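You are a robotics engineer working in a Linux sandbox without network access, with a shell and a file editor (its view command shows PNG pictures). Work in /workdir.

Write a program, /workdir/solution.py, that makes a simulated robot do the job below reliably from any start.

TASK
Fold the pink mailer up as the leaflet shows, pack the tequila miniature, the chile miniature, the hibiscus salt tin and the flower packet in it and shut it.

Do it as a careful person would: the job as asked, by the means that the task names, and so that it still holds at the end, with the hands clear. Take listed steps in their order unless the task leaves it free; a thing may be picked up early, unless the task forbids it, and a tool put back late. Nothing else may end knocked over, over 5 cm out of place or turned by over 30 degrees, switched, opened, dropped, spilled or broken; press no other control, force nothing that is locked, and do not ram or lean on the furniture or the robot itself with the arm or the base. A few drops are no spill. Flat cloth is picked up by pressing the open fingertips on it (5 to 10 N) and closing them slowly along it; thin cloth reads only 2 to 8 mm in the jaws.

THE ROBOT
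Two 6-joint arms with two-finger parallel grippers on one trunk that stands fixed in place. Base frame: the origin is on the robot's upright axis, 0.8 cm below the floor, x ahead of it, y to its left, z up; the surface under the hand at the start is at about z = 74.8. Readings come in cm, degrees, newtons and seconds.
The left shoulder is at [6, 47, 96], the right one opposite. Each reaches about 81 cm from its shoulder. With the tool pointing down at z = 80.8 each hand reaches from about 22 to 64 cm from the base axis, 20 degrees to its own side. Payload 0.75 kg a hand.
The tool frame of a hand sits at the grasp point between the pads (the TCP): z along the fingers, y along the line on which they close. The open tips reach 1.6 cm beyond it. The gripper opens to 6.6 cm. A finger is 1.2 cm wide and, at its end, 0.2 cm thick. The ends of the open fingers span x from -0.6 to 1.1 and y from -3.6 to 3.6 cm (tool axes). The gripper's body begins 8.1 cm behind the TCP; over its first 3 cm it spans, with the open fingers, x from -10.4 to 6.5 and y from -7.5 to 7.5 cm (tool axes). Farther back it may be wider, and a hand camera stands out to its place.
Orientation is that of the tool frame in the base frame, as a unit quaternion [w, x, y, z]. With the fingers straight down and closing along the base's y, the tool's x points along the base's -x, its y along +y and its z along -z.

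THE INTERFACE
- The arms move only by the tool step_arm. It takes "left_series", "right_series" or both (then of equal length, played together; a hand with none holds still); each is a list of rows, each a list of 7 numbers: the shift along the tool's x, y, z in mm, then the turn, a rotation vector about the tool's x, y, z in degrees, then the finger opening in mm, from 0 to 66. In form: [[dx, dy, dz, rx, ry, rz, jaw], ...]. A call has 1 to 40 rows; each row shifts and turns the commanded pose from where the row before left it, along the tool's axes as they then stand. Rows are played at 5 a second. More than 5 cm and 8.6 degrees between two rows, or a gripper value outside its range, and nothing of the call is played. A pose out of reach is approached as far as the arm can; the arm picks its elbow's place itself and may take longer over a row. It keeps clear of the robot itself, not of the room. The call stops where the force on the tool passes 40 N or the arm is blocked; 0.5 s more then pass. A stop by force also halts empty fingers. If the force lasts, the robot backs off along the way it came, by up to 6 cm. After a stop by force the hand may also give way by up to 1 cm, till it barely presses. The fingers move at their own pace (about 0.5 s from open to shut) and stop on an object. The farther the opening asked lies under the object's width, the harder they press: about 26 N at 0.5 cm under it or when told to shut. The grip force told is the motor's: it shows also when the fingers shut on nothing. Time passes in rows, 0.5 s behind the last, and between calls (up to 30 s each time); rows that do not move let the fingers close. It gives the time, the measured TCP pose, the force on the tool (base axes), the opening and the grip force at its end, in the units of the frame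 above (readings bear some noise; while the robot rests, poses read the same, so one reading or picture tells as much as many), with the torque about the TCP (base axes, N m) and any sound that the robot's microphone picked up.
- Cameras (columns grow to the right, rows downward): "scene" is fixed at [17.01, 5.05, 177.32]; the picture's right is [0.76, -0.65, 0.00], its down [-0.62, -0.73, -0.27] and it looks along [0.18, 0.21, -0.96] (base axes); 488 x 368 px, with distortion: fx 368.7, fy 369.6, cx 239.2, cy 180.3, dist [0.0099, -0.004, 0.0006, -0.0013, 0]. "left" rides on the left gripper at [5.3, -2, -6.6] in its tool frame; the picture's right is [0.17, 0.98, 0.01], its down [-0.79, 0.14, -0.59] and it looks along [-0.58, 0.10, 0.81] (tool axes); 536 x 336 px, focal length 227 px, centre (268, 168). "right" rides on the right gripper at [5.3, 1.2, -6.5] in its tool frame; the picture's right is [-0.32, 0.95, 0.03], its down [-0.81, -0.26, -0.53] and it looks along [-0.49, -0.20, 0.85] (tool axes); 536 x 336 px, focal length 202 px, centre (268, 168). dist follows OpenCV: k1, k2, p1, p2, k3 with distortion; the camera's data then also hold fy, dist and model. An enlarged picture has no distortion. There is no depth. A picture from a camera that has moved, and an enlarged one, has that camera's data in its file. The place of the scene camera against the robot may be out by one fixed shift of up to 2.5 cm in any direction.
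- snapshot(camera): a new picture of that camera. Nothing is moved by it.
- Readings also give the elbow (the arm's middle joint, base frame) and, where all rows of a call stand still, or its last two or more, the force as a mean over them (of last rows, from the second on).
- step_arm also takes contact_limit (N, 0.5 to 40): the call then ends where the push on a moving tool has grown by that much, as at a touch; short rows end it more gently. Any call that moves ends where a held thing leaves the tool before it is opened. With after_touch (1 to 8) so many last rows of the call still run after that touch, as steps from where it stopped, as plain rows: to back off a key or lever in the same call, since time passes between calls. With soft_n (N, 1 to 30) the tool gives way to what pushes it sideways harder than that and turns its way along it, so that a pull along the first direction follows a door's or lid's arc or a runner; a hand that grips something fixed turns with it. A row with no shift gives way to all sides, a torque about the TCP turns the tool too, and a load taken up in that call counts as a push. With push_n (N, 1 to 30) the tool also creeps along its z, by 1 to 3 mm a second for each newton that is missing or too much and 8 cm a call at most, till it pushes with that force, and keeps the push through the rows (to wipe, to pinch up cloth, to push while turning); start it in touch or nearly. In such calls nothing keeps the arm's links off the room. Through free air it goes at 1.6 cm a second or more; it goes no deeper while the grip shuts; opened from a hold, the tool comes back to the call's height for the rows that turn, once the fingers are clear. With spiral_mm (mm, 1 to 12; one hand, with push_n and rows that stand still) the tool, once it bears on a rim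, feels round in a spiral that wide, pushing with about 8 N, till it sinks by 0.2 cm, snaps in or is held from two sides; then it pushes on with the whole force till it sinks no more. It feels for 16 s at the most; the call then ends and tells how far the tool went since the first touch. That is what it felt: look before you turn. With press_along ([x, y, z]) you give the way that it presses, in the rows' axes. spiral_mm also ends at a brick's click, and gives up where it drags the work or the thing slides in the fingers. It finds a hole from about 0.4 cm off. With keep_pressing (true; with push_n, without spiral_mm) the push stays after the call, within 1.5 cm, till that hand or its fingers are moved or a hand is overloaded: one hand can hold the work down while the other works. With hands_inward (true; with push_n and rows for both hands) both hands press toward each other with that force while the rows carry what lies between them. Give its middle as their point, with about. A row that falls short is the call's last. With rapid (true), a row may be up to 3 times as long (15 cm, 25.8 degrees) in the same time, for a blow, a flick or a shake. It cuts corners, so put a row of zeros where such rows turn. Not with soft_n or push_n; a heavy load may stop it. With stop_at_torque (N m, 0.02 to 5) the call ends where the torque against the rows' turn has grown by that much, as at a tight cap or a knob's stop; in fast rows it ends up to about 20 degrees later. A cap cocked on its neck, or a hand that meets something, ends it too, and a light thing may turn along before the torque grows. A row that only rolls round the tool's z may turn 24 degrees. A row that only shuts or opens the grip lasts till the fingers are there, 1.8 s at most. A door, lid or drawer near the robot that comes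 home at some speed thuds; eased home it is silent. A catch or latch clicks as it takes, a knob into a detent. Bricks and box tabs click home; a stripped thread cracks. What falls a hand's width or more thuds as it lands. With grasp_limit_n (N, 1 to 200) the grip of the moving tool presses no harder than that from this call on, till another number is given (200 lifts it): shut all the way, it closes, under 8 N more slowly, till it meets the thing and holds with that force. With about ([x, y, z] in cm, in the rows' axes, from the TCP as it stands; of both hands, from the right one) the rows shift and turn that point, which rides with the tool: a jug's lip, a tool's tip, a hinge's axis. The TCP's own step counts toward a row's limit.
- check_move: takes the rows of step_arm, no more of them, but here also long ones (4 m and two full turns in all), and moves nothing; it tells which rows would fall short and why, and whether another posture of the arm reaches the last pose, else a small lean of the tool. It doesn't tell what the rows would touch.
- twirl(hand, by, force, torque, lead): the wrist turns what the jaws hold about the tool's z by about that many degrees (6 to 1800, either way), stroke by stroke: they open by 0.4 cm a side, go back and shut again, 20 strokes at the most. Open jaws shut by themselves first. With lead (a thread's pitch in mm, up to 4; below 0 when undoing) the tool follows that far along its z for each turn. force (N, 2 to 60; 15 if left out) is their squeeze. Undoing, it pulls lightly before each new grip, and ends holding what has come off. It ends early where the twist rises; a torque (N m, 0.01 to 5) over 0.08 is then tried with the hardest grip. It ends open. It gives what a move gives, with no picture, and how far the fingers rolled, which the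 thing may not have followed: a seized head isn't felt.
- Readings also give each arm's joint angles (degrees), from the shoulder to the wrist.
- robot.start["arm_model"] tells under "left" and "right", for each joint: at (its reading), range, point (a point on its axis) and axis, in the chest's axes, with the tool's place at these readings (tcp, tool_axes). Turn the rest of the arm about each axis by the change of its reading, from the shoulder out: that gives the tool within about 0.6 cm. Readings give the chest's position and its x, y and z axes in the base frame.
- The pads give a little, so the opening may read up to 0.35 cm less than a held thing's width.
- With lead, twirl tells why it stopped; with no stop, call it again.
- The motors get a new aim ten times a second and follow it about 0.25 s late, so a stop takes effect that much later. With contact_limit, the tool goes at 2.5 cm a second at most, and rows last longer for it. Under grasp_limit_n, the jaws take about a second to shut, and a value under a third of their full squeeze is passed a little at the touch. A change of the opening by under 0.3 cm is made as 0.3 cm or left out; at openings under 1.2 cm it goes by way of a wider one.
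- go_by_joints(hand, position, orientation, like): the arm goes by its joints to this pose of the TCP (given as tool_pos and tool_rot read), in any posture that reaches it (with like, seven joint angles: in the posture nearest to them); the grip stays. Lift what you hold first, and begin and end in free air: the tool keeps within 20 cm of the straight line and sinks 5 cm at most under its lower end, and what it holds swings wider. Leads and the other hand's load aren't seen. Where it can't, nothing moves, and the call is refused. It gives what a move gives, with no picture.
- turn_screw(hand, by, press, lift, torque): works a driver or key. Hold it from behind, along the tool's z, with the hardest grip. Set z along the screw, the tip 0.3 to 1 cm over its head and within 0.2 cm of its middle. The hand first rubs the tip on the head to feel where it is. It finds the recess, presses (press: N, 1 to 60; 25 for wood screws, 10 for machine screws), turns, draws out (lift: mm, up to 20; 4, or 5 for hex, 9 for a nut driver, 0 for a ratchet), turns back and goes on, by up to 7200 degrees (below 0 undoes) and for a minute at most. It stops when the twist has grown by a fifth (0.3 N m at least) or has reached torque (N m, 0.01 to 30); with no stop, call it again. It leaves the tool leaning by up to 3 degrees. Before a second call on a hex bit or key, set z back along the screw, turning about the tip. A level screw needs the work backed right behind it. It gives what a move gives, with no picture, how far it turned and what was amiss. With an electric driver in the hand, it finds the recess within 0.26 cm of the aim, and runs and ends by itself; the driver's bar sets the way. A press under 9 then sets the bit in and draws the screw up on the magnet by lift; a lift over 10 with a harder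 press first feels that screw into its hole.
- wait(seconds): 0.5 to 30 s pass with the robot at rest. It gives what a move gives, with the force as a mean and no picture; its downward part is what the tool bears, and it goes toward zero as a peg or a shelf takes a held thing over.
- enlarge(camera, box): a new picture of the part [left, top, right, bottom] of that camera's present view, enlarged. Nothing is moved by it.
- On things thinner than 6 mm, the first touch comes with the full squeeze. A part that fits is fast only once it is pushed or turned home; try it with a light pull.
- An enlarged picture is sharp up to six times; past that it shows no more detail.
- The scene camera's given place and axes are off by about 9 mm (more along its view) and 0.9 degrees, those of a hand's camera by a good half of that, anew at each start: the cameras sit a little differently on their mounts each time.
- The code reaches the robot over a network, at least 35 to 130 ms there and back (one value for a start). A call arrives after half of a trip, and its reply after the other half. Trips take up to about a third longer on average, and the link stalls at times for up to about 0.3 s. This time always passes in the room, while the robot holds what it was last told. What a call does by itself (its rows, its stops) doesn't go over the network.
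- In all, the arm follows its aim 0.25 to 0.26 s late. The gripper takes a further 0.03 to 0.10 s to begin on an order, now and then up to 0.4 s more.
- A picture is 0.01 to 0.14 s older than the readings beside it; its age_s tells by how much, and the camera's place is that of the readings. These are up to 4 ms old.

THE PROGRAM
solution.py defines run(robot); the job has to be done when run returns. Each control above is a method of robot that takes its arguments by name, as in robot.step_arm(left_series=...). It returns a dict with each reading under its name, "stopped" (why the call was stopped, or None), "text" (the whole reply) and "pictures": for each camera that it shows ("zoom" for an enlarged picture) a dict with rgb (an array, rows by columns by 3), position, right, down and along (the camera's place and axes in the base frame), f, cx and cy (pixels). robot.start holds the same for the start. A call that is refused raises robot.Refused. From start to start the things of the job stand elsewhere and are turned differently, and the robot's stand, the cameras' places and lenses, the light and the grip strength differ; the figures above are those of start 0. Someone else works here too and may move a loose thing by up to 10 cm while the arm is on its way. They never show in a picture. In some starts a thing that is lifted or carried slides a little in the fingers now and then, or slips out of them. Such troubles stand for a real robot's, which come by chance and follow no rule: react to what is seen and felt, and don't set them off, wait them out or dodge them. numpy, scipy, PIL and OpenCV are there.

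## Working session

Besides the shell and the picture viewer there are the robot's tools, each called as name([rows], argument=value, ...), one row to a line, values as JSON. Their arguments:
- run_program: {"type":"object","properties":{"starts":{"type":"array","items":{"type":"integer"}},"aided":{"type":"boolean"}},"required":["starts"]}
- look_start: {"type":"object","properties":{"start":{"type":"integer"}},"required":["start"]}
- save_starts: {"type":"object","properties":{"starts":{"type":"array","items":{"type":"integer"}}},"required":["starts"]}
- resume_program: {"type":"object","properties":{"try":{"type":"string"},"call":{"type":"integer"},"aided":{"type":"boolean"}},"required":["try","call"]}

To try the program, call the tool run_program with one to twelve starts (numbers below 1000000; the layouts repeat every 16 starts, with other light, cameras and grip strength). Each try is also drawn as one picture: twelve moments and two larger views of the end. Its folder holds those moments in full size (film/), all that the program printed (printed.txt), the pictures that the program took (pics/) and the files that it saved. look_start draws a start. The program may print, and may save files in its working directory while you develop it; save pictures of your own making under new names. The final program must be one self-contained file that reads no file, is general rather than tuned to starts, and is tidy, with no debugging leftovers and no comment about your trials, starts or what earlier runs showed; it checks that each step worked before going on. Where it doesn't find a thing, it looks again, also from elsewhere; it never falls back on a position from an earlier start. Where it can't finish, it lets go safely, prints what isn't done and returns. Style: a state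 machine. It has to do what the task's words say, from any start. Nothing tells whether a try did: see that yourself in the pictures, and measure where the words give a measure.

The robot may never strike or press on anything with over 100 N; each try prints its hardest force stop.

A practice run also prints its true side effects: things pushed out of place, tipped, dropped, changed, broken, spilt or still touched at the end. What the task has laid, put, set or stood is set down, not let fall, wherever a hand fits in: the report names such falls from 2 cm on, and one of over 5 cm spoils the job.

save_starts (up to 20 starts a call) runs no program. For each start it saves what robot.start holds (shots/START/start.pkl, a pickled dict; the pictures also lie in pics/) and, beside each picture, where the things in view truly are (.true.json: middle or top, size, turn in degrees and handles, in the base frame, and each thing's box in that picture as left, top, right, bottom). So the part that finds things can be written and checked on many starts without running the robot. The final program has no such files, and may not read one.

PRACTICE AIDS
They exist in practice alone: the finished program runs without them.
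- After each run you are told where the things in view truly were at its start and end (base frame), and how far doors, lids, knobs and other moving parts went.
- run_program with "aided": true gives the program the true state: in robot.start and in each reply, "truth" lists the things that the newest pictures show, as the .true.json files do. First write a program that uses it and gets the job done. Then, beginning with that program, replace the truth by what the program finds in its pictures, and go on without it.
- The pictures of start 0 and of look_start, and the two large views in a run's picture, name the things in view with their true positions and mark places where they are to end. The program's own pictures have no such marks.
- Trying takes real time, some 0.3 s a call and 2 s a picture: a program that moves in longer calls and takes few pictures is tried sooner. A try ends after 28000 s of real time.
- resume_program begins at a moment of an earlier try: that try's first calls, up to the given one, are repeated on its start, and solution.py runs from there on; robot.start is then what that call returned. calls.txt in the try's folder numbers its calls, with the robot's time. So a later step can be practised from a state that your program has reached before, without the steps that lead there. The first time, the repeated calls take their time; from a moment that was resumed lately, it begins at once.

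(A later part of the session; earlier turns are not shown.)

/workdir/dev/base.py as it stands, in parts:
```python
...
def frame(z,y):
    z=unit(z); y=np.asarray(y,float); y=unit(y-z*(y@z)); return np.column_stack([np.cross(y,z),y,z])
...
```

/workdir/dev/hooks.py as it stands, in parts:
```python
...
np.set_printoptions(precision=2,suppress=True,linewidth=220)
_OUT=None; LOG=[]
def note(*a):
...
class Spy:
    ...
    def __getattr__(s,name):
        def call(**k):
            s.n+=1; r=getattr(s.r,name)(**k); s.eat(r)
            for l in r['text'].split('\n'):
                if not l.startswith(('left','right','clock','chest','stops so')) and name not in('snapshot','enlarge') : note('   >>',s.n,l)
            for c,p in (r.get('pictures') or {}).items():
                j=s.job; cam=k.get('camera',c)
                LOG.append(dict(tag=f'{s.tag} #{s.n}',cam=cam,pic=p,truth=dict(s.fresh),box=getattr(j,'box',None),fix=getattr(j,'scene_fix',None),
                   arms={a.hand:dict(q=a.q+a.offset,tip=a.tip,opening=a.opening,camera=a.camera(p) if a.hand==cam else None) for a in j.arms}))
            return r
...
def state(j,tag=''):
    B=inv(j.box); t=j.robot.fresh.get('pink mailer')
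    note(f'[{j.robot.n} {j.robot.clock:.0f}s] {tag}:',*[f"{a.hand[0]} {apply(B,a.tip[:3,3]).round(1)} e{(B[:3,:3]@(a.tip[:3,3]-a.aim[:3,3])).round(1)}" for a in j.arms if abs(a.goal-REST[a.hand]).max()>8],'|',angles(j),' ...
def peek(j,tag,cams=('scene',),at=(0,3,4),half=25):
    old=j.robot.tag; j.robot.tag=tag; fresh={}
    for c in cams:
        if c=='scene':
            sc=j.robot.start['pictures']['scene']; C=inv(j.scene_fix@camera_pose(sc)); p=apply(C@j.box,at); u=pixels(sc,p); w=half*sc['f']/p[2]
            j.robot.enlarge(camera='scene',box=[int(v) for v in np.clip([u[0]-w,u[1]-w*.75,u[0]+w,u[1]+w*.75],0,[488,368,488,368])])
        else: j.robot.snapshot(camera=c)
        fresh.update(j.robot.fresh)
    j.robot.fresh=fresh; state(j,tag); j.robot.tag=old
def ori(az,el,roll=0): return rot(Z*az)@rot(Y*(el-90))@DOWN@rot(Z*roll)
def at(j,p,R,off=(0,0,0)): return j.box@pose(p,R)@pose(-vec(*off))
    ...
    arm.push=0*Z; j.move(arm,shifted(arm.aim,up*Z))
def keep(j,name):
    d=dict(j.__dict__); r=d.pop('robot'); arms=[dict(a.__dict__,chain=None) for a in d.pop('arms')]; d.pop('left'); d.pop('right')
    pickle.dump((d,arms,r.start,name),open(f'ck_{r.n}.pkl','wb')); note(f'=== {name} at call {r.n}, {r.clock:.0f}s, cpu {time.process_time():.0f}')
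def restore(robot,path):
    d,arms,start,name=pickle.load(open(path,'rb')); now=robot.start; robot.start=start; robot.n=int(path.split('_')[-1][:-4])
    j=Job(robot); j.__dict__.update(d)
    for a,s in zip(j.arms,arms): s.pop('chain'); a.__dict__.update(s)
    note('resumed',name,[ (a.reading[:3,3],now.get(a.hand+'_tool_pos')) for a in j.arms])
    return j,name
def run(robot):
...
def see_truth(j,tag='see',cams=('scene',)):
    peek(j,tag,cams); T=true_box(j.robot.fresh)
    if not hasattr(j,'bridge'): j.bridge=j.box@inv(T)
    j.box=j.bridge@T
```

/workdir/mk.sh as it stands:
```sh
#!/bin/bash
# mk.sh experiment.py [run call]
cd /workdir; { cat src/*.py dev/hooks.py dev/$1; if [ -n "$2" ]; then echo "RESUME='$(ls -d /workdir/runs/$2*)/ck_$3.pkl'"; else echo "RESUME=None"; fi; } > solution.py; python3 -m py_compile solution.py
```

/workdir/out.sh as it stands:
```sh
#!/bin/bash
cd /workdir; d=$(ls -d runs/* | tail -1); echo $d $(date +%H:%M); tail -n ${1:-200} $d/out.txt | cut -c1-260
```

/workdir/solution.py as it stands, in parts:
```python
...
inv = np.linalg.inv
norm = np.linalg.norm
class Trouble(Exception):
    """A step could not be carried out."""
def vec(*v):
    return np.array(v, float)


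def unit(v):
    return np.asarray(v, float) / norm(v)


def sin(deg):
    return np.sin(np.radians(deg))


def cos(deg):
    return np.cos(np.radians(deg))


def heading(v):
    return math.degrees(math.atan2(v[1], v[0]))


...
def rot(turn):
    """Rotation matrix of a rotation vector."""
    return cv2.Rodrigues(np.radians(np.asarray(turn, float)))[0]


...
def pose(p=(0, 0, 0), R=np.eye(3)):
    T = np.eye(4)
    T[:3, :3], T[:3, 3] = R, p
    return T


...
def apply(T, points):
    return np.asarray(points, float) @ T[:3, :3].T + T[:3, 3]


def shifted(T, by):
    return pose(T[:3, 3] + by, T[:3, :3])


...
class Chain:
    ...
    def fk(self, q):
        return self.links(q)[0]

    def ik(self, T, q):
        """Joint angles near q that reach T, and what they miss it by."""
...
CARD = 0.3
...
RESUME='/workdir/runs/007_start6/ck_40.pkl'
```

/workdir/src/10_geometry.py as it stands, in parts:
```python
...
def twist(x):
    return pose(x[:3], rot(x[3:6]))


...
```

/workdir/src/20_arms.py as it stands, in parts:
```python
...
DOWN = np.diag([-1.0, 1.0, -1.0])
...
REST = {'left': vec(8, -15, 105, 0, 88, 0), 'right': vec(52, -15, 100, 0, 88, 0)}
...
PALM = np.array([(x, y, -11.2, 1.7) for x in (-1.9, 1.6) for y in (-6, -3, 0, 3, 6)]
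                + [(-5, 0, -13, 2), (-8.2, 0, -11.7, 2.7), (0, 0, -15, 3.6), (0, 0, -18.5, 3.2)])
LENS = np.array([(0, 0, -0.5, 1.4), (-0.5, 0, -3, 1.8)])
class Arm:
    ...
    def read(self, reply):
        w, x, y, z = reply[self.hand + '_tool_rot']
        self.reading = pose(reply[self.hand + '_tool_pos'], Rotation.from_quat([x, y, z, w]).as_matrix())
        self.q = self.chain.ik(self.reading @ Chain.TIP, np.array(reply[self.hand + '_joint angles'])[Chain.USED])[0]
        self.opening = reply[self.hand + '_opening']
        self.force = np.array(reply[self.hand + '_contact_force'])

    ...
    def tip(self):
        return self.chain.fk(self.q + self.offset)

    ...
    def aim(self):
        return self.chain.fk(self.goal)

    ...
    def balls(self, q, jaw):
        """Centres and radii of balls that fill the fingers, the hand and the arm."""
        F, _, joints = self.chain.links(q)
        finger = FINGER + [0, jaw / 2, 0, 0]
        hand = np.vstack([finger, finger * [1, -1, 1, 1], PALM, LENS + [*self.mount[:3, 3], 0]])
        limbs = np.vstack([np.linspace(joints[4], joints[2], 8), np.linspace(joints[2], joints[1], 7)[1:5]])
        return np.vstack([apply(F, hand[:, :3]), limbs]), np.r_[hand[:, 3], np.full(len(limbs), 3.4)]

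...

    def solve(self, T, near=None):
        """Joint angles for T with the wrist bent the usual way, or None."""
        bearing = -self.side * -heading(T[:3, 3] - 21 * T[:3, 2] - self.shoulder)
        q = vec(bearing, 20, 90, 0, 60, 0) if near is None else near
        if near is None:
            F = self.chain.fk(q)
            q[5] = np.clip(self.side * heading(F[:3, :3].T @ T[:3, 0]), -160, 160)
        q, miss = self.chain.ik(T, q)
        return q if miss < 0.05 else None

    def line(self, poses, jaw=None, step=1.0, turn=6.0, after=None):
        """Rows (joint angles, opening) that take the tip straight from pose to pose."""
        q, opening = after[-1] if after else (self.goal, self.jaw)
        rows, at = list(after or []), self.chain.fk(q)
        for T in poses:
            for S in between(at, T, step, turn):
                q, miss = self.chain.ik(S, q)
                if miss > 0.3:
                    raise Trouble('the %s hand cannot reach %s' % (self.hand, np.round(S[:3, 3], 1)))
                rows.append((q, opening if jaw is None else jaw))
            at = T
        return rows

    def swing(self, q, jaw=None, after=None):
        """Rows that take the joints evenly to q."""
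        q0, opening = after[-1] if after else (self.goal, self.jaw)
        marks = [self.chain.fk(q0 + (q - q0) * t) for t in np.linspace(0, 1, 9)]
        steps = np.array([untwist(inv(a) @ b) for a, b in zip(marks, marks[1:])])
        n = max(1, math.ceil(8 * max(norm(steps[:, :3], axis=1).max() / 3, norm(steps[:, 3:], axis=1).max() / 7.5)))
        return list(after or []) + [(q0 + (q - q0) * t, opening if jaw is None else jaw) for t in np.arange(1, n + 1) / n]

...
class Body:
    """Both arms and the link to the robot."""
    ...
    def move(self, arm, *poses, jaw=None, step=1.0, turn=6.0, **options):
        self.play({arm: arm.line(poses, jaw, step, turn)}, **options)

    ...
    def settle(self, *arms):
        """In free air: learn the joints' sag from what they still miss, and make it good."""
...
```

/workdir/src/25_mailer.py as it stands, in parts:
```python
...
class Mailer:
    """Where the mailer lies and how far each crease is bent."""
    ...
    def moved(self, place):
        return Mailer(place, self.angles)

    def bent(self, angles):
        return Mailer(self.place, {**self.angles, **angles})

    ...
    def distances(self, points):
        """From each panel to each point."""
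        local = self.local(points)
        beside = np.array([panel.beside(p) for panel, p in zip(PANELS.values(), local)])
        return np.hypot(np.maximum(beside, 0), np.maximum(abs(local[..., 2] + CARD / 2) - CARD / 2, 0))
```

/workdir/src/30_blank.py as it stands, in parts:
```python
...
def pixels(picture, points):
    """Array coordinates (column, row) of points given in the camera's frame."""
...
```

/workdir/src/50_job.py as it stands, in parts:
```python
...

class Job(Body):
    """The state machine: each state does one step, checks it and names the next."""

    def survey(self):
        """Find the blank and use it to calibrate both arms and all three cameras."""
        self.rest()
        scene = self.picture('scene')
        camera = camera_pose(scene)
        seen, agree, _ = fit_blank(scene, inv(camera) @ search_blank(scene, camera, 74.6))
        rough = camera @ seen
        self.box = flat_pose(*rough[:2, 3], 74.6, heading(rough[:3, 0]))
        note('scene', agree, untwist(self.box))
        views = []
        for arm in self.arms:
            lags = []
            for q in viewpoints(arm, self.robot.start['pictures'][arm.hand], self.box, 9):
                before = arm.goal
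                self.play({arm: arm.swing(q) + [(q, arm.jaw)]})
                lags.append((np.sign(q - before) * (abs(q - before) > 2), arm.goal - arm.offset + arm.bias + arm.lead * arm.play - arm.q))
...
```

View /workdir/v/a.png

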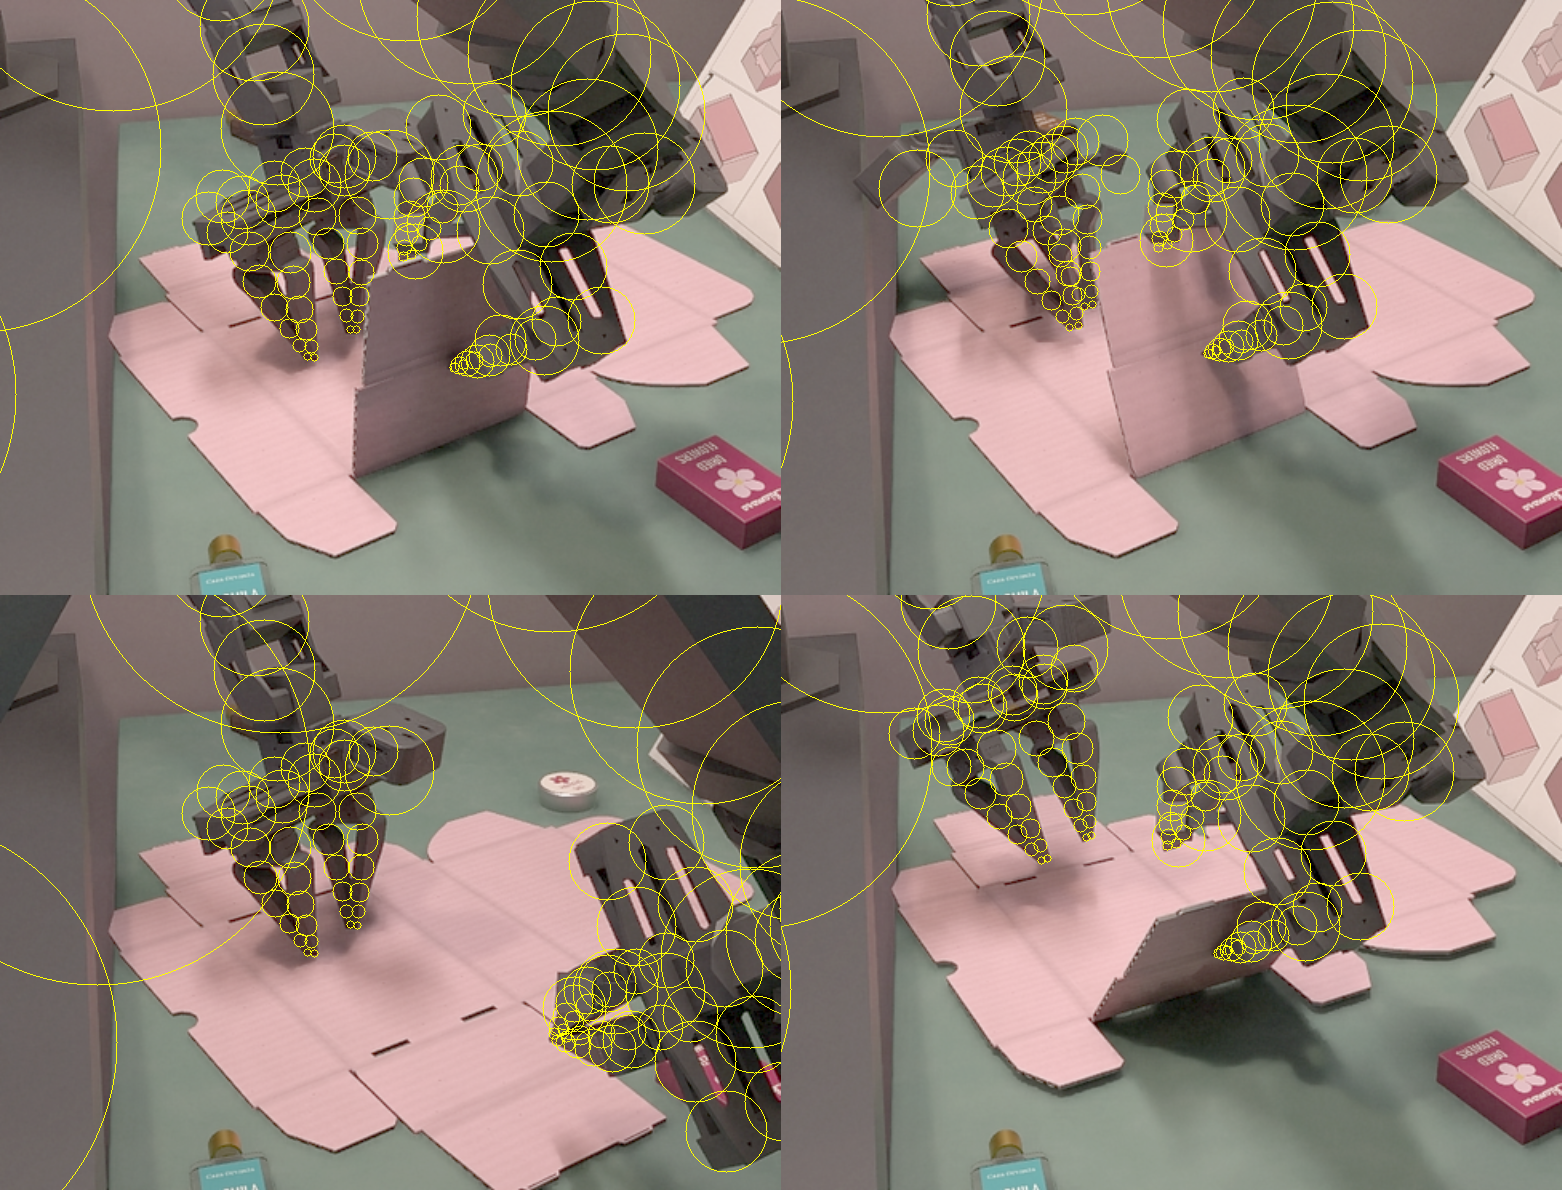

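```bash
cd /workdir && python3 - <<'EOF'
s=open('/workdir/src/20_arms.py').read()
s=s.replace("[(-5, 0, -13, 2), (-8.2, 0, -11.7, 2.7), (0, 0, -15, 3.6)","[(-5, 0, -14, 2), (-8.4, 0, -13, 2.7), (-10.2, 0, -14.8, 2.6), (0, 0, -15, 3.6)")
a=s.index("    def solve(self"); b=s.index("    def line(self")
s=s[:a]+'''    def solve(self, T):
        """Joint angles for T with the elbow up and the forearm least rolled, or None."""
        bearing = self.side * heading(T[:3, 3] - 21 * T[:3, 2] - self.shoulder)
        found = []
        for bend in (60, -30):
            q = vec(bearing, 20, 90, 0, bend, 0)
            q[5] = np.clip(self.side * heading(self.chain.fk(q)[:3, :3].T @ T[:3, 0]), -160, 160)
            for roll in (q[5], -q[5]):
                q[5] = roll
                solution, miss = self.chain.ik(T, q)
                if miss < 0.05:
                    found.append(solution)
                    if abs(solution[3]) < 90:
                        return solution
        return min(found, key=lambda q: abs(q[3]), default=None)

'''+s[b:]
open('/workdir/src/20_arms.py','w').write(s)
EOF
cat > src/40_hands.py <<'EOF'


# ---------------------------------------------------------------- moving about the mailer

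def pointing(azimuth, elevation, roll):
    """A tool that points along azimuth and down by elevation; with no roll its jaws are level."""
    return rot(Z * azimuth) @ rot(Y * (elevation - 90)) @ DOWN @ rot(Z * roll)


class Hands(Body):
    """Moves in the mailer's frame.

    A key is (x, y, z, azimuth, elevation, roll, opening), written for the right hand and mirrored for the left."""

    def other(self, arm):
        return self.left if arm is self.right else self.right

    def gaps(self, arm, q, jaw):
        """The room between each ball of the arm and each kind of obstacle."""
        centres, radii = arm.balls(q, jaw)
        other = self.other(arm)
        theirs, their_radii = other.balls(other.goal, other.jaw)
        gaps = {'hand': (norm(centres[:, None] - theirs, axis=2) - their_radii).min(1),
                'mailer': self.box.distances(centres).min(0), 'table': centres[:, 2] - self.table}
        for name, (low, high) in self.blocks.items():
            gaps[name] = norm(np.maximum(0, np.maximum(low - centres, centres - high)), axis=1)
        return {name: gap - radii for name, gap in gaps.items()}

    def clearance(self, arm, q, jaw):
        return min(gap.min() for gap in self.gaps(arm, q, jaw).values())

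    def route(self, arm, q, jaw):
        """Rows to the joint angles q that keep clear of everything known."""
        ends = (arm.goal, q)
        spare = [min(2.5, self.clearance(arm, end, jaw)) - 0.3 for end in ends]

        def length(way):
            return abs(np.diff(way, axis=0) * [1.2, 1.2, 1, 0.5, 0.5, 0.4]).max(1)

        def lack(way):
            marks = np.r_[0, np.cumsum(length(way) + 1e-6)]
            worst = 0
            for s in np.arange(1, marks[-1], 2.0):
                at = vec(*(np.interp(s, marks, joint) for joint in np.transpose(way)))
                wanted = min(2.5, spare[0] + 0.1 * s, spare[1] + 0.1 * (marks[-1] - s))
                worst = max(worst, wanted - self.clearance(arm, at, jaw), 0.03 * (min(12, abs(q[4]), abs(arm.goal[4])) - abs(at[4])))
                if worst > best[0]:
                    break
            return worst

        def exits(end):
            T = arm.chain.fk(end)
            home = unit((arm.shoulder - T[:3, 3]) * [1, 1, 0])
            tries = [arm.chain.ik(shifted(T, by), end) for by in (5 * Z, -6 * T[:3, 2], 12 * Z, -14 * T[:3, 2], 8 * Z + 10 * home, 22 * Z + 5 * home)]
            return [[]] + [[at] for at, miss in tries if miss < 1]

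        middles = [[], [REST[arm.hand]], [np.r_[REST[arm.hand][:5], (arm.goal[5] + q[5]) / 2]],
                   [np.r_[REST[arm.hand][:5], arm.goal[5]], np.r_[REST[arm.hand][:5], q[5]]]]
        outs, ins = exits(arm.goal), exits(q)
        best = (np.inf, None)
        for way in sorted(([arm.goal] + a + m + b + [q] for a in outs for m in middles for b in ins), key=lambda way: length(way).sum()):
            best = min(best, (lack(way), way), key=lambda pair: pair[0])
            if best[0] == 0:
                break
        if best[0] > 2:
            raise Trouble('the %s hand finds no clear way' % arm.hand)
        rows = []
        for at in best[1][1:]:
            rows = arm.swing(at, jaw, rows)
        return rows

    def travel(self, arm, T, jaw=None):
        q = arm.solve(T)
        if q is None:
            raise Trouble('the %s hand cannot reach %s' % (arm.hand, np.round(T[:3, 3], 1)))
        self.play({arm: self.route(arm, q, arm.jaw if jaw is None else jaw)})

    def park(self, arm):
        self.play({arm: self.route(arm, np.r_[REST[arm.hand][:5], arm.goal[5]], arm.jaw)})

    def place_of(self, arm, key, finger=0):
        """The tip pose of a key; finger -1 or 1 puts the tip of that finger (by the tool's y) on its point."""
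        x, y, z, azimuth, elevation, roll, jaw = key
        R = pointing(90 + arm.side * (azimuth - 90), elevation, arm.side * roll)
        return self.box.place @ pose((arm.side * x, y, z), R) @ pose(-Y * arm.side * finger * (jaw / 2 + 0.2))

    def tip_of(self, arm, finger=0):
        """Where a fingertip is, in the axes of the keys."""
        return apply(inv(self.box.place) @ arm.tip, Y * arm.side * finger * (arm.opening / 2 + 0.2)) * [arm.side, 1, 1]

    def go(self, arm, key, finger=0):
        self.travel(arm, self.place_of(arm, key, finger), key[6])

    def rows(self, arm, keys, finger=0, step=1.0):
        keys = np.array(keys, float)
        rows = arm.line([self.place_of(arm, keys[0], finger)], keys[0, 6], step)
        for a, b in zip(keys, keys[1:]):
            count = max(1, math.ceil(max(norm(b[:3] - a[:3]) / step, abs(b[3:6] - a[3:6]).max() / 6, abs(b[6] - a[6]) / 0.7)))
            for key in np.linspace(a, b, count + 1)[1:]:
                rows = arm.line([self.place_of(arm, key, finger)], key[6], 3 * step, 8, rows)
        return rows

    def trace(self, arm, *keys, finger=0, step=1.0, push=(0, 0, 0), **options):
        """Lead a fingertip through keys while it pushes with a force (N, in the axes of the keys)."""
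        arm.push = self.box.place[:3, :3] @ (vec(*push) * [arm.side, 1, 1])
        self.play({arm: self.rows(arm, keys, finger, step)}, **options)

    def hold(self, arm, x, y, attitude, force=18, jaw=6.0):
        """Press the flat card onto the table with both fingertips."""
        self.go(arm, (x, y, 2, *attitude, jaw))
        self.trace(arm, (x, y, 0.5, *attitude, jaw))
        self.settle(arm)
        self.trace(arm, (x, y, 0.1, *attitude, jaw), step=0.2, push=(0, 0, -4))
        self.trace(arm, (x, y, 0.1, *attitude, jaw), push=(0, 0, -force))

    def let_go(self, arm, up=2.0):
        arm.push = np.zeros(3)
        self.move(arm, arm.aim, shifted(arm.aim, up * Z))

    def scoop(self, arm, edge, azimuth, roll):
        """Lift a flat edge by pushing on it with one open finger; gives that finger."""
        way, finger = vec(cos(azimuth), sin(azimuth), 0), -np.sign(roll)

        def key(inward, z):
            return (*(vec(*edge, z) + inward * way), azimuth, 82, roll, 6.6)

        self.go(arm, key(-0.5, 2), finger)
        self.trace(arm, key(-0.4, 0.3), finger=finger)
        self.settle(arm)
        self.trace(arm, key(-0.35, -0.25), finger=finger, step=0.2)
        note('down', self.tip_of(arm, finger) - vec(*edge, 0))
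        self.trace(arm, key(0, -0.25), key(0, -0.25), finger=finger, push=6 * way - 1.5 * Z)
        note('edge', self.tip_of(arm, finger) - vec(*edge, 0))
        self.trace(arm, key(0.15, 1.3), finger=finger, step=0.6, push=6 * way)
        note('up', self.tip_of(arm, finger) - vec(*edge, 0))
        return finger
EOF
python3 - <<'EOF'
s=open('/workdir/src/50_job.py').read()
s=s.replace('class Job(Body)','class Job(Hands)')
s=s.replace('self.box','blank').replace("        self.table = blank[2, 3] - CARD\n","        self.box, self.table = Mailer(blank), blank[2, 3] - CARD\n        self.blocks = {'trunk': (vec(-20, -58, 77), vec(17.5, 58, 83.5))}\n")
open('/workdir/src/50_job.py','w').write(s)
s=open('/workdir/dev/hooks.py').read()
s=s.replace("box=getattr(j,'box',None)","box=(j.box.place,dict(j.box.angles)) if hasattr(j,'box') else None")
s=s.replace("B=inv(j.box);","B=inv(j.box.place);").replace("apply(C@j.box,at)","apply(C@j.box.place,at)")
a=s.index("def ori("); b=s.index("def keep(")
s=s[:a]+s[b:]
s=s.replace("d.pop('left'); d.pop('right')","d.pop('left'); d.pop('right'); d['box']=(j.box.place,j.box.angles)")
s=s.replace("    j=Job(robot); j.__dict__.update(d)\n","""    j=Job(robot); j.blocks={'trunk': (vec(-20, -58, 77), vec(17.5, 58, 83.5))}; j.__dict__.update(d); j.box=Mailer(*j.box) if isinstance(j.box,tuple) else Mailer(j.box)\n""")
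s=s.replace("    note('resumed',name,[ (a.reading[:3,3],now.get(a.hand+'_tool_pos')) for a in j.arms])\n","")
s=s.replace("j.bridge=j.box@inv(T)\n    j.box=j.bridge@T","j.bridge=j.box.place@inv(T)\n    j.box=j.box.moved(j.bridge@T).bent({n:t['now'] for n,t in j.robot.fresh.items() if 'now' in t})")
open('/workdir/dev/hooks.py','w').write(s)
EOF
cat > dry.py <<'EOF'
#!/usr/bin/env python3
# dry run of solution.py from its checkpoint, no physics: prints clearances per call
import sys,types
src=open('/workdir/solution.py').read(); exec(src)
QUIET='-q' in sys.argv
def note(*a):
    if '-n' in sys.argv: print('   ',*a)
def peek(*a,**k): pass
see_truth=state=peek
def keep(j,name): print('==',name)
DRY=True
class R:
    start={}; n=0; clock=0; fresh={}; truth={}; tag=''
    def wait(s,**k): pass
    def snapshot(s,**k): pass
def part(i): return 'tip' if i<24 and i%6<2 else 'fing' if i<24 else 'rail' if i<34 else 'brkt' if i<37 else 'motor' if i<39 else 'cam' if i<41 else 'arm'
def play(self,plan,**o):
    f=sys._getframe(1); who=f.f_code.co_name
    while f.f_code.co_name in('trace','move','travel','go','grip','park'): f=f.f_back
    for arm,rows in plan.items():
        G=[self.gaps(arm,q,jw) for q,jw in rows]; Q=np.array([r[0] for r in rows]); msg=[]
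        for k in G[0]:
            g=np.array([x[k] for x in G])
            if k in('mailer','table') and who not in('travel','park'): g[:,[i for i in range(24) if i%6<(2 if k=='table' else 4)]]=9
            r,i=np.unravel_index(g.argmin(),g.shape)
            if g[r,i]<(1.0 if k!='table' else .3): msg.append(f'{k}:{part(i)} {g[r,i]:.1f}@{r}')
        if abs(Q[:,4]).min()<14: msg.append(f'q5 {abs(Q[:,4]).min():.0f}')
        if Q[:,2].min()<35: msg.append(f'elbow {Q[:,2].min():.0f}')
        R.clock+=.6+.2*len(rows)
        if msg or not QUIET: print(f'{f.f_code.co_name}:{f.f_lineno} {who} {arm.hand[0]} n={len(rows)}',Q[-1].round().astype(int),*msg)
        arm.goal,arm.jaw=rows[-1]; arm.q=arm.goal-arm.offset; arm.opening=arm.jaw
Body.play=play
j,name=restore(R(),RESUME); experiment(j,name); print('time',R.clock,'cpu',time.process_time())
EOF
chmod +x dry.py; sed -i 's/^_OUT=None; LOG=\[\]/_OUT=None; LOG=[]; DRY=False/' dev/hooks.py
cat > dev/x6.py <<'EOF'
def experiment(j,name):
    L,A=j.arms
    B=j.box.place[:3,:3]
    see_truth(j); j.hold(L,9,3,(160,72,-150)); see_truth(j)
    x=6
    f=j.scoop(A,(x,-12.08),90,90)
    K=lambda y,z,el=82,jaw=6.6:(x,y,z,90,el,90,jaw)
    j.trace(A,K(-11,2.6),K(-9.5,3.4),K(-6.5,4.2),finger=f,step=.6); peek(j,'80',['scene','right']); note(A.force@B)
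    assert DRY or j.robot.fresh['front wall']['now']>50
    arc=lambda a,b:[K(-5.9-5*cos(t)-.15*sin(t),5*sin(t)-.15-.15*cos(t),72,3) for t in np.linspace(a,b,10)]
    keep(j,'up')
    for top,wait in ((150,0),(165,0),(178,0),(178,0),(178,5),(178,30)):
        j.trace(A,*arc(80,top),finger=f); state(j,f'at {top}'); note(A.force@B)
        if top>170: j.trace(A,arc(80,top)[-1],finger=f,push=(0,0,-8)); state(j,'pressed'); note(A.force@B)
        if wait: j.robot.wait(seconds=wait)
        j.trace(A,*arc(top,55),finger=f,step=1.5); peek(j,'free',['right'])
    j.robot.wait(seconds=30); state(j,'later'); keep(j,'front')
    j.park(A)
    for d in (vec(0,4,0),vec(-3,0,0)):
        j.move(L,shifted(L.aim,d),step=.5); peek(j,f'drag {d}'); note(L.tip[:3,3],L.force)
    j.move(L,pose(L.aim[:3,3],rot(Z*15)@L.aim[:3,:3]),turn=3); peek(j,'turn')
EOF
./mk.sh x6.py 007 40 && ./dry.py
```

```text
hold:658 travel l n=27 [  46   20  126    5   16 -160]
hold:659 trace l n=2 [  46   22  126    7   13 -161] q5 13
hold:661 trace l n=3 [  46   23  126    7   13 -162] q5 13
hold:662 trace l n=1 [  46   23  126    7   13 -162] q5 13
scoop:675 travel r n=18 [ 69  41  81  -8  53 144]
scoop:676 trace r n=2 [ 69  43  81  -8  51 144]
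scoop:678 trace r n=3 [ 69  44  81  -8  50 144] trunk:rail 0.9@2
scoop:680 trace r n=2 [ 68  44  81  -8  50 144]
scoop:682 trace r n=3 [ 68  42  80  -8  52 143]
experiment:805 trace r n=12 [ 64  47  66  -6  62 137]
== up
experiment:810 trace r n=12 [ 64  48  68 -16  52 143]
experiment:813 trace r n=10 [ 70  38  85 -19  47 153]
experiment:810 trace r n=12 [ 64  50  67 -16  51 143]
experiment:813 trace r n=10 [ 70  38  85 -19  47 153]
experiment:810 trace r n=12 [ 64  51  66 -16  50 143]
experiment:811 trace r n=1 [ 64  51  66 -16  50 143]
experiment:813 trace r n=10 [ 70  38  85 -19  47 153]
experiment:810 trace r n=12 [ 64  51  66 -16  50 143]
experiment:811 trace r n=1 [ 64  51  66 -16  50 143]
experiment:813 trace r n=10 [ 70  38  85 -19  47 153]
experiment:810 trace r n=12 [ 64  51  66 -16  50 143]
experiment:811 trace r n=1 [ 64  51  66 -16  50 143]
experiment:813 trace r n=10 [ 70  38  85 -19  47 153]
experiment:810 trace r n=12 [ 64  51  66 -16  50 143]
experiment:811 trace r n=1 [ 64  51  66 -16  50 143]
experiment:813 trace r n=10 [ 70  38  85 -19  47 153]
== front
experiment:815 park r n=16 [ 52 -15 100   0  88 153]Traceback (most recent call last):
  File "/workdir/./dry.py", line 33, in <module>
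    j,name=restore(R(),RESUME); experiment(j,name); print('time',R.clock,'cpu',time.process_time())
                                ~~~~~~~~~~^^^^^^^^
  File "<string>", line 817, in experiment
  File "<string>", line 280, in move
  File "<string>", line 222, in line
Trouble: the left hand cannot reach [33.2 21.5 75. ]
```

```bash
cd /workdir && sed -i 's/(160,72,-150)/(160,86,-140)/' dev/x6.py && ./mk.sh x6.py 007 40 && ./dry.py -q
```

```text
scoop:678 trace r n=3 [ 69  44  81  -8  50 144] trunk:rail 0.9@2
== up
== front
time 66.39999999999999 cpu 0.82595534
```

resume_program(try="007_start6", call=40, aided=true)

```text
start 6: the program ran to its end; ended at 105 s after 19 calls; force stops 0; side effects: kit box left side is still touched; picture: runs/020_start6/film.png
truly, at the start (base frame, cm): pink mailer middle [33.6, 8.9, 74.7], turned -71.0 degrees; tequila miniature middle [23.4, -11.4, 75.5], turned 0.0 degrees; pink mailer inside top [34.0, 9.0, 74.9], turned -71.0 degrees; chile miniature middle [33.5, 52.6, 75.5], turned 29.0 degrees; hibiscus salt tin middle [56.0, 29.7, 75.4], turned 24.0 degrees; flower packet middle [50.0, -9.4, 75.5], turned -162.0 degrees; pink mailer right outer wall middle [37.9, -3.3, 74.7], turned to -0.0 degrees (shut 90.0, open 0.0); pink mailer right wall top middle [39.0, -6.5, 74.7], turned to 0.0 degrees (shut 90.0, open 0.0); pink mailer right front ear middle [29.3, -5.5, 74.7], turned to -0.0 degrees (shut 90.0, open 0.0); pink mailer right inner wall middle [40.1, -9.7, 74.7], turned to 0.0 degrees (shut 90.0, open 0.0); pink mailer right back ear middle [45.9, 0.3, 74.7], turned to 0.0 degrees (shut 90.0, open 0.0); pink mailer front wall middle [25.2, 5.9, 74.7], turned to 0.0 degrees (shut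 90.0, open 0.0); pink mailer back wall middle [42.1, 11.8, 74.7], turned to -0.0 degrees (shut 90.0, open 0.0); pink mailer right lid wing middle [54.1, 4.4, 74.7], turned to 0.0 degrees (shut 90.0, open 0.0); pink mailer left inner wall middle [27.1, 27.4, 74.7], turned to 0.0 degrees (shut 90.0, open 0.0); pink mailer left back ear middle [37.9, 23.2, 74.7], turned to 0.0 degrees (shut 90.0, open 0.0)
truly, at the end (base frame, cm): pink mailer middle [33.9, 8.9, 74.7], turned -69.0 degrees; tequila miniature middle [23.4, -11.4, 75.5], turned 0.0 degrees; pink mailer inside top [34.3, 9.0, 74.9], turned -69.0 degrees; chile miniature middle [33.5, 52.6, 75.5], turned 29.0 degrees; hibiscus salt tin middle [56.0, 29.7, 75.4], turned 24.0 degrees; flower packet middle [50.0, -9.4, 75.5], turned -162.0 degrees; pink mailer left outer wall middle [29.4, 20.9, 74.7], turned to -0.0 degrees (shut 90.0, open 0.0); pink mailer left back ear middle [37.9, 23.3, 74.8], turned to 1.2 degrees (shut 90.0, open 0.0); pink mailer left wall top middle [28.2, 24.1, 74.7], turned to 0.1 degrees (shut 90.0, open 0.0); pink mailer front wall middle [25.6, 5.7, 74.8], turned to 1.1 degrees (shut 90.0, open 0.0); pink mailer right front ear middle [29.9, -5.6, 74.8], turned to -0.0 degrees (shut 90.0, open 0.0); pink mailer right outer wall middle [38.5, -3.2, 74.7], turned to -0.0 degrees (shut 90.0, open 0.0); pink mailer left inner wall middle [27.0, 27.2, 74.7], turned to -0.0 degrees (shut 90.0, open 0.0); pink mailer back wall middle [42.3, 12.0, 74.7], turned to 0.1 degrees (shut 90.0, open 0.0); pink mailer left front ear middle [21.4, 17.1, 74.9], turned to 1.2 degrees (shut 90.0, open 0.0); pink mailer right wall top middle [39.7, -6.4, 74.7], turned to -0.0 degrees (shut 90.0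, open 0.0)
truly, parts that move: pink mailer right outer wall turns from 90 (shut) to 0 (open) degrees: -0 at the start, -0 to -0 on the way, -0 at the end; pink mailer right wall top turns from 90 (shut) to 0 (open) degrees: 0 at the start, 0 to 0 on the way, -0 at the end; pink mailer right front ear turns from 90 (shut) to 0 (open) degrees: -0 at the start, -0 to -0 on the way, -0 at the end; pink mailer right inner wall turns from 90 (shut) to 0 (open) degrees: 0 at the start, 0 to 0 on the way, 0 at the end; pink mailer right back ear turns from 90 (shut) to 0 (open) degrees: 0 at the start, 0 to 0 on the way, -0 at the end; pink mailer front wall turns from 90 (shut) to 0 (open) degrees: 0 at the start, 0 to 1.1 on the way, 1.1 at the end; pink mailer back wall turns from 90 (shut) to 0 (open) degrees: -0 at the start, -0 to 0.1 on the way, 0.1 at the end; pink mailer right lid wing turns from 90 (shut) to 0 (open) degrees: 0 at the start, 0 to 0 on the way, 0 at the end
```

```bash
cd /workdir && ./out.sh
```

```text
runs/020_start6 02:04
[41 79s] see: |  | [33.6, 8.9, 74.7] -71.0 0
[48 90s] see: l [-9.2  3.   0.1] e[-0.2  0.  -0. ] |  | [33.6, 8.9, 74.7] -71.0 0
down [-0.21 -0.38 -0.23]
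edge [-0.1   0.06 -0.23]
up [0.16 1.03 1.47]
[59 104s] 80: l [-9.2  3.   0.1] e[-0.2  0.  -0. ] r [ 5.7 -3.2  4.7] e[-0.3 -0.2  0. ] | FW=1 LBE=1 LFE=1 | [33.9, 8.9, 74.7] -69.0 0
[ 7.89 -8.92  1.6 ]
Traceback (most recent call last):
  File "solution.py", line 778, in run
    robot.job=j; experiment(j,name)
                 ~~~~~~~~~~^^^^^^^^
  File "solution.py", line 806, in experiment
    assert DRY or j.robot.fresh['front wall']['now']>50
           ^^^^^^^^^^^^^^^^^^^^^^^^^^^^^^^^^^^^^^^^^^^^
AssertionError
```

```bash
cd /workdir && cat >> dev/hooks.py <<'EOF'
def closeup(j,arm,finger,tag,half=26):
    if DRY: return
    p=j.robot.start['pictures'][arm.hand]; u=pixels(p,apply(inv(arm.mount@twist(arm.mount_error)),Y*arm.side*finger*(arm.opening/2+.2)))
    j.robot.tag=tag; j.robot.enlarge(camera=arm.hand,box=[int(v) for v in (u[0]-half*1.4,u[1]-half,u[0]+half*1.4,u[1]+half)])
EOF
cat > dev/x7.py <<'EOF'
def experiment(j,name):
    L,A=j.arms
    see_truth(j); j.hold(L,3,4,(150,65,-140),force=22); see_truth(j)
    e=vec(4,-12.08,0); f=-1
    for el,F in ((82,3),(82,6)):
        K=lambda y,z:(*(e+[0,y,z]),90,el,90,6.6)
        def show(t): closeup(j,A,f,t); note(el,F,t,j.tip_of(A,f)-e,A.force@j.box.place[:3,:3],j.robot.fresh.get('front wall',{}).get('now'))
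        j.go(A,K(-.5,2),f); j.trace(A,K(-.4,.3),finger=f); j.settle(A); j.trace(A,K(-.35,-.25),finger=f,step=.2); show('down')
        j.trace(A,K(0,-.25),K(0,-.25),finger=f,push=(0,F,-1.5)); show('edge')
        for z in (-.2,-.1,0,.15,.4,.8):
            j.trace(A,K(0,z),finger=f,push=(0,F,0)); show(f'z{z}')
        j.trace(A,K(-1,1),K(-1,2),K(1,2),K(1,0),K(1,1),finger=f); see_truth(j)
EOF
./mk.sh x7.py 007 40 && ./dry.py -q
```

```text
hold:658 travel l n=24 [  51   25  118  -20   12 -112] q5 12
hold:659 trace l n=2 [  51   28  118  -24   10 -107] q5 10
hold:661 trace l n=3 [  51   29  118  -26   10 -106] q5 10
hold:662 trace l n=1 [  51   29  118  -26   10 -106] q5 10
experiment:809 trace r n=2 [ 70  45  76  -8  53 145] trunk:rail 1.0@1
experiment:809 trace r n=3 [ 70  46  76  -8  53 145] trunk:rail 0.5@2
experiment:810 trace r n=2 [ 70  47  75  -8  53 145] trunk:rail 0.7@0
experiment:812 trace r n=1 [ 70  46  75  -8  53 145] trunk:rail 0.7@0
experiment:812 trace r n=1 [ 70  46  75  -8  53 145] trunk:rail 0.8@0
experiment:812 trace r n=1 [ 70  46  75  -8  54 145] trunk:rail 0.9@0
experiment:813 trace r n=8 [ 69  46  73  -7  56 143] trunk:fing 0.9@1
experiment:809 trace r n=2 [ 70  45  76  -8  53 145] trunk:rail 1.0@1
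experiment:809 trace r n=3 [ 70  46  76  -8  53 145] trunk:rail 0.5@2
experiment:810 trace r n=2 [ 70  47  75  -8  53 145] trunk:rail 0.7@0
experiment:812 trace r n=1 [ 70  46  75  -8  53 145] trunk:rail 0.7@0
experiment:812 trace r n=1 [ 70  46  75  -8  53 145] trunk:rail 0.8@0
experiment:812 trace r n=1 [ 70  46  75  -8  54 145] trunk:rail 0.9@0
experiment:813 trace r n=8 [ 69  46  73  -7  56 143] trunk:fing 0.9@1
time 33.60000000000001 cpu 0.724022239
```

resume_program(try="007_start6", call=40, aided=true)

```text
start 6: the program ran to its end; ended at 122 s after 51 calls; force stops 0; side effects: kit box is still touched; picture: runs/021_start6/film.png
truly, at the start (base frame, cm): pink mailer middle [33.6, 8.9, 74.7], turned -71.0 degrees; tequila miniature middle [23.4, -11.4, 75.5], turned 0.0 degrees; pink mailer inside top [34.0, 9.0, 74.9], turned -71.0 degrees; chile miniature middle [33.5, 52.6, 75.5], turned 29.0 degrees; hibiscus salt tin middle [56.0, 29.7, 75.4], turned 24.0 degrees; flower packet middle [50.0, -9.4, 75.5], turned -162.0 degrees; pink mailer right outer wall middle [37.9, -3.3, 74.7], turned to -0.0 degrees (shut 90.0, open 0.0); pink mailer right wall top middle [39.0, -6.5, 74.7], turned to 0.0 degrees (shut 90.0, open 0.0); pink mailer right front ear middle [29.3, -5.5, 74.7], turned to -0.0 degrees (shut 90.0, open 0.0); pink mailer right inner wall middle [40.1, -9.7, 74.7], turned to 0.0 degrees (shut 90.0, open 0.0); pink mailer right back ear middle [45.9, 0.3, 74.7], turned to 0.0 degrees (shut 90.0, open 0.0); pink mailer front wall middle [25.2, 5.9, 74.7], turned to 0.0 degrees (shut 90.0, open 0.0); pink mailer back wall middle [42.1, 11.8, 74.7], turned to -0.0 degrees (shut 90.0, open 0.0); pink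 mailer right lid wing middle [54.1, 4.4, 74.7], turned to 0.0 degrees (shut 90.0, open 0.0); pink mailer left inner wall middle [27.1, 27.4, 74.7], turned to 0.0 degrees (shut 90.0, open 0.0); pink mailer left back ear middle [37.9, 23.2, 74.7], turned to 0.0 degrees (shut 90.0, open 0.0)
truly, at the end (base frame, cm): pink mailer middle [33.8, 8.5, 74.7], turned -71.0 degrees; tequila miniature middle [23.4, -11.4, 75.5], turned 0.0 degrees; pink mailer inside top [34.2, 8.6, 74.9], turned -71.0 degrees; chile miniature middle [33.5, 52.6, 75.5], turned 29.0 degrees; hibiscus salt tin middle [56.0, 29.7, 75.4], turned 24.0 degrees; flower packet middle [50.0, -9.4, 75.5], turned -162.0 degrees; pink mailer front wall middle [25.4, 5.5, 74.8], turned to 0.8 degrees (shut 90.0, open 0.0); pink mailer back wall middle [42.3, 11.5, 74.7], turned to 0.0 degrees (shut 90.0, open 0.0); pink mailer right front ear middle [29.5, -5.9, 74.8], turned to 0.0 degrees (shut 90.0, open 0.0); pink mailer left back ear middle [38.1, 22.9, 74.7], turned to 0.0 degrees (shut 90.0, open 0.0); pink mailer left outer wall middle [29.5, 20.7, 74.7], turned to 0.0 degrees (shut 90.0, open 0.0); pink mailer right outer wall middle [38.1, -3.7, 74.7], turned to 0.0 degrees (shut 90.0, open 0.0); pink mailer left wall top middle [28.4, 23.9, 74.7], turned to -0.0 degrees (shut 90.0, open 0.0); pink mailer right wall top middle [39.2, -6.9, 74.7], turned to -0.0 degrees (shut 90.0, open 0.0); pink mailer lid middle [50.5, 14.4, 74.7], turned to -0.0 degrees (shut 90.0, open 0.0); pink mailer left front ear middle [21.5, 17.0, 74.8], turned to 0.0 degrees (shut 90.0, open 0.0)
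truly, parts that move: pink mailer right outer wall turns from 90 (shut) to 0 (open) degrees: -0 at the start, -0 to -0 on the way, 0 at the end; pink mailer right wall top turns from 90 (shut) to 0 (open) degrees: 0 at the start, 0 to 0 on the way, -0 at the end; pink mailer right front ear turns from 90 (shut) to 0 (open) degrees: -0 at the start, -0 to -0 on the way, 0 at the end; pink mailer right inner wall turns from 90 (shut) to 0 (open) degrees: 0 at the start, 0 to 0 on the way, 0 at the end; pink mailer right back ear turns from 90 (shut) to 0 (open) degrees: 0 at the start, 0 to 0 on the way, 0 at the end; pink mailer front wall turns from 90 (shut) to 0 (open) degrees: 0 at the start, 0 to 5 on the way, 0.8 at the end; pink mailer back wall turns from 90 (shut) to 0 (open) degrees: -0 at the start, -0 to 0.1 on the way, 0 at the end; pink mailer right lid wing turns from 90 (shut) to 0 (open) degrees: 0 at the start, 0 to 0 on the way, 0 at the end
```

```bash
cd /workdir && ./out.sh; ./sheet.py last right 4 380
```

```text
runs/021_start6 02:06
[41 79s] see: |  | [33.6, 8.9, 74.7] -71.0 0
[49 91s] see: l [-2.8  4.5  0.9] e[0.2 0.5 0.8] |  | [33.8, 8.5, 74.7] -71.0 0
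82 3 down [ 0.16 -0.45 -0.27] [ 7.58 -7.1   5.6 ] 0.0
82 3 edge [ 0.1  -0.12 -0.24] [ 8.46 -9.74  4.2 ] -0.0
82 3 z-0.2 [ 0.1  -0.11 -0.25] [ 9.35 -9.62  3.5 ] -0.0
82 3 z-0.1 [ 0.1  -0.1  -0.17] [ 7.74 -9.06  0.2 ] 0.7
82 3 z0 [ 0.1  -0.11 -0.14] [ 1.58 -4.58 -4.1 ] 0.9
82 3 z0.15 [ 0.1  -0.11 -0.13] [ 1.15 -3.69 -3.9 ] 1.0
82 3 z0.4 [ 0.1  -0.1   0.04] [-2.35 -0.98 -6.4 ] 2.7
82 3 z0.8 [ 0.09 -0.08  0.3 ] [-0.96 -3.05 -6.9 ] 5.0
[69 107s] see: l [-3.2  4.5  0.9] e[0.2 0.5 0.8] r [ 4.3 -7.8  1. ] e[ 0.3 -0.2 -0.5] |  | [33.8, 8.5, 74.7] -71.0 0
82 6 down [-0.17 -0.13 -0.09] [ 4.25 -3.92  2.2 ] 0.6
82 6 edge [-0.15 -0.07 -0.17] [  8.86 -11.35   4.8 ] -0.0
82 6 z-0.2 [-0.14 -0.06 -0.16] [ 1.65 -6.51  2.  ] 0.1
82 6 z-0.1 [-0.14 -0.06 -0.16] [ 0.46 -5.67 -1.3 ] 0.1
82 6 z0 [-0.14 -0.07 -0.16] [ 1.43 -3.78 -5.2 ] 0.1
82 6 z0.15 [-0.13 -0.08 -0.1 ] [ 1.62 -6.28 -3.8 ] 0.8
82 6 z0.4 [-0.13 -0.08  0.02] [-3.42 -2.51 -6.  ] 1.9
82 6 z0.8 [-0.11 -0.07  0.37] [-1.37 -3.02 -5.3 ] 0.8
[91 121s] see: l [-3.2  4.4  0.9] e[0.2 0.5 0.8] r [ 4.2 -7.5  1. ] e[ 0.2  0.1 -0.5] |  | [33.8, 8.5, 74.7] -71.0 0
/workdir/runs/021_start6 20
```

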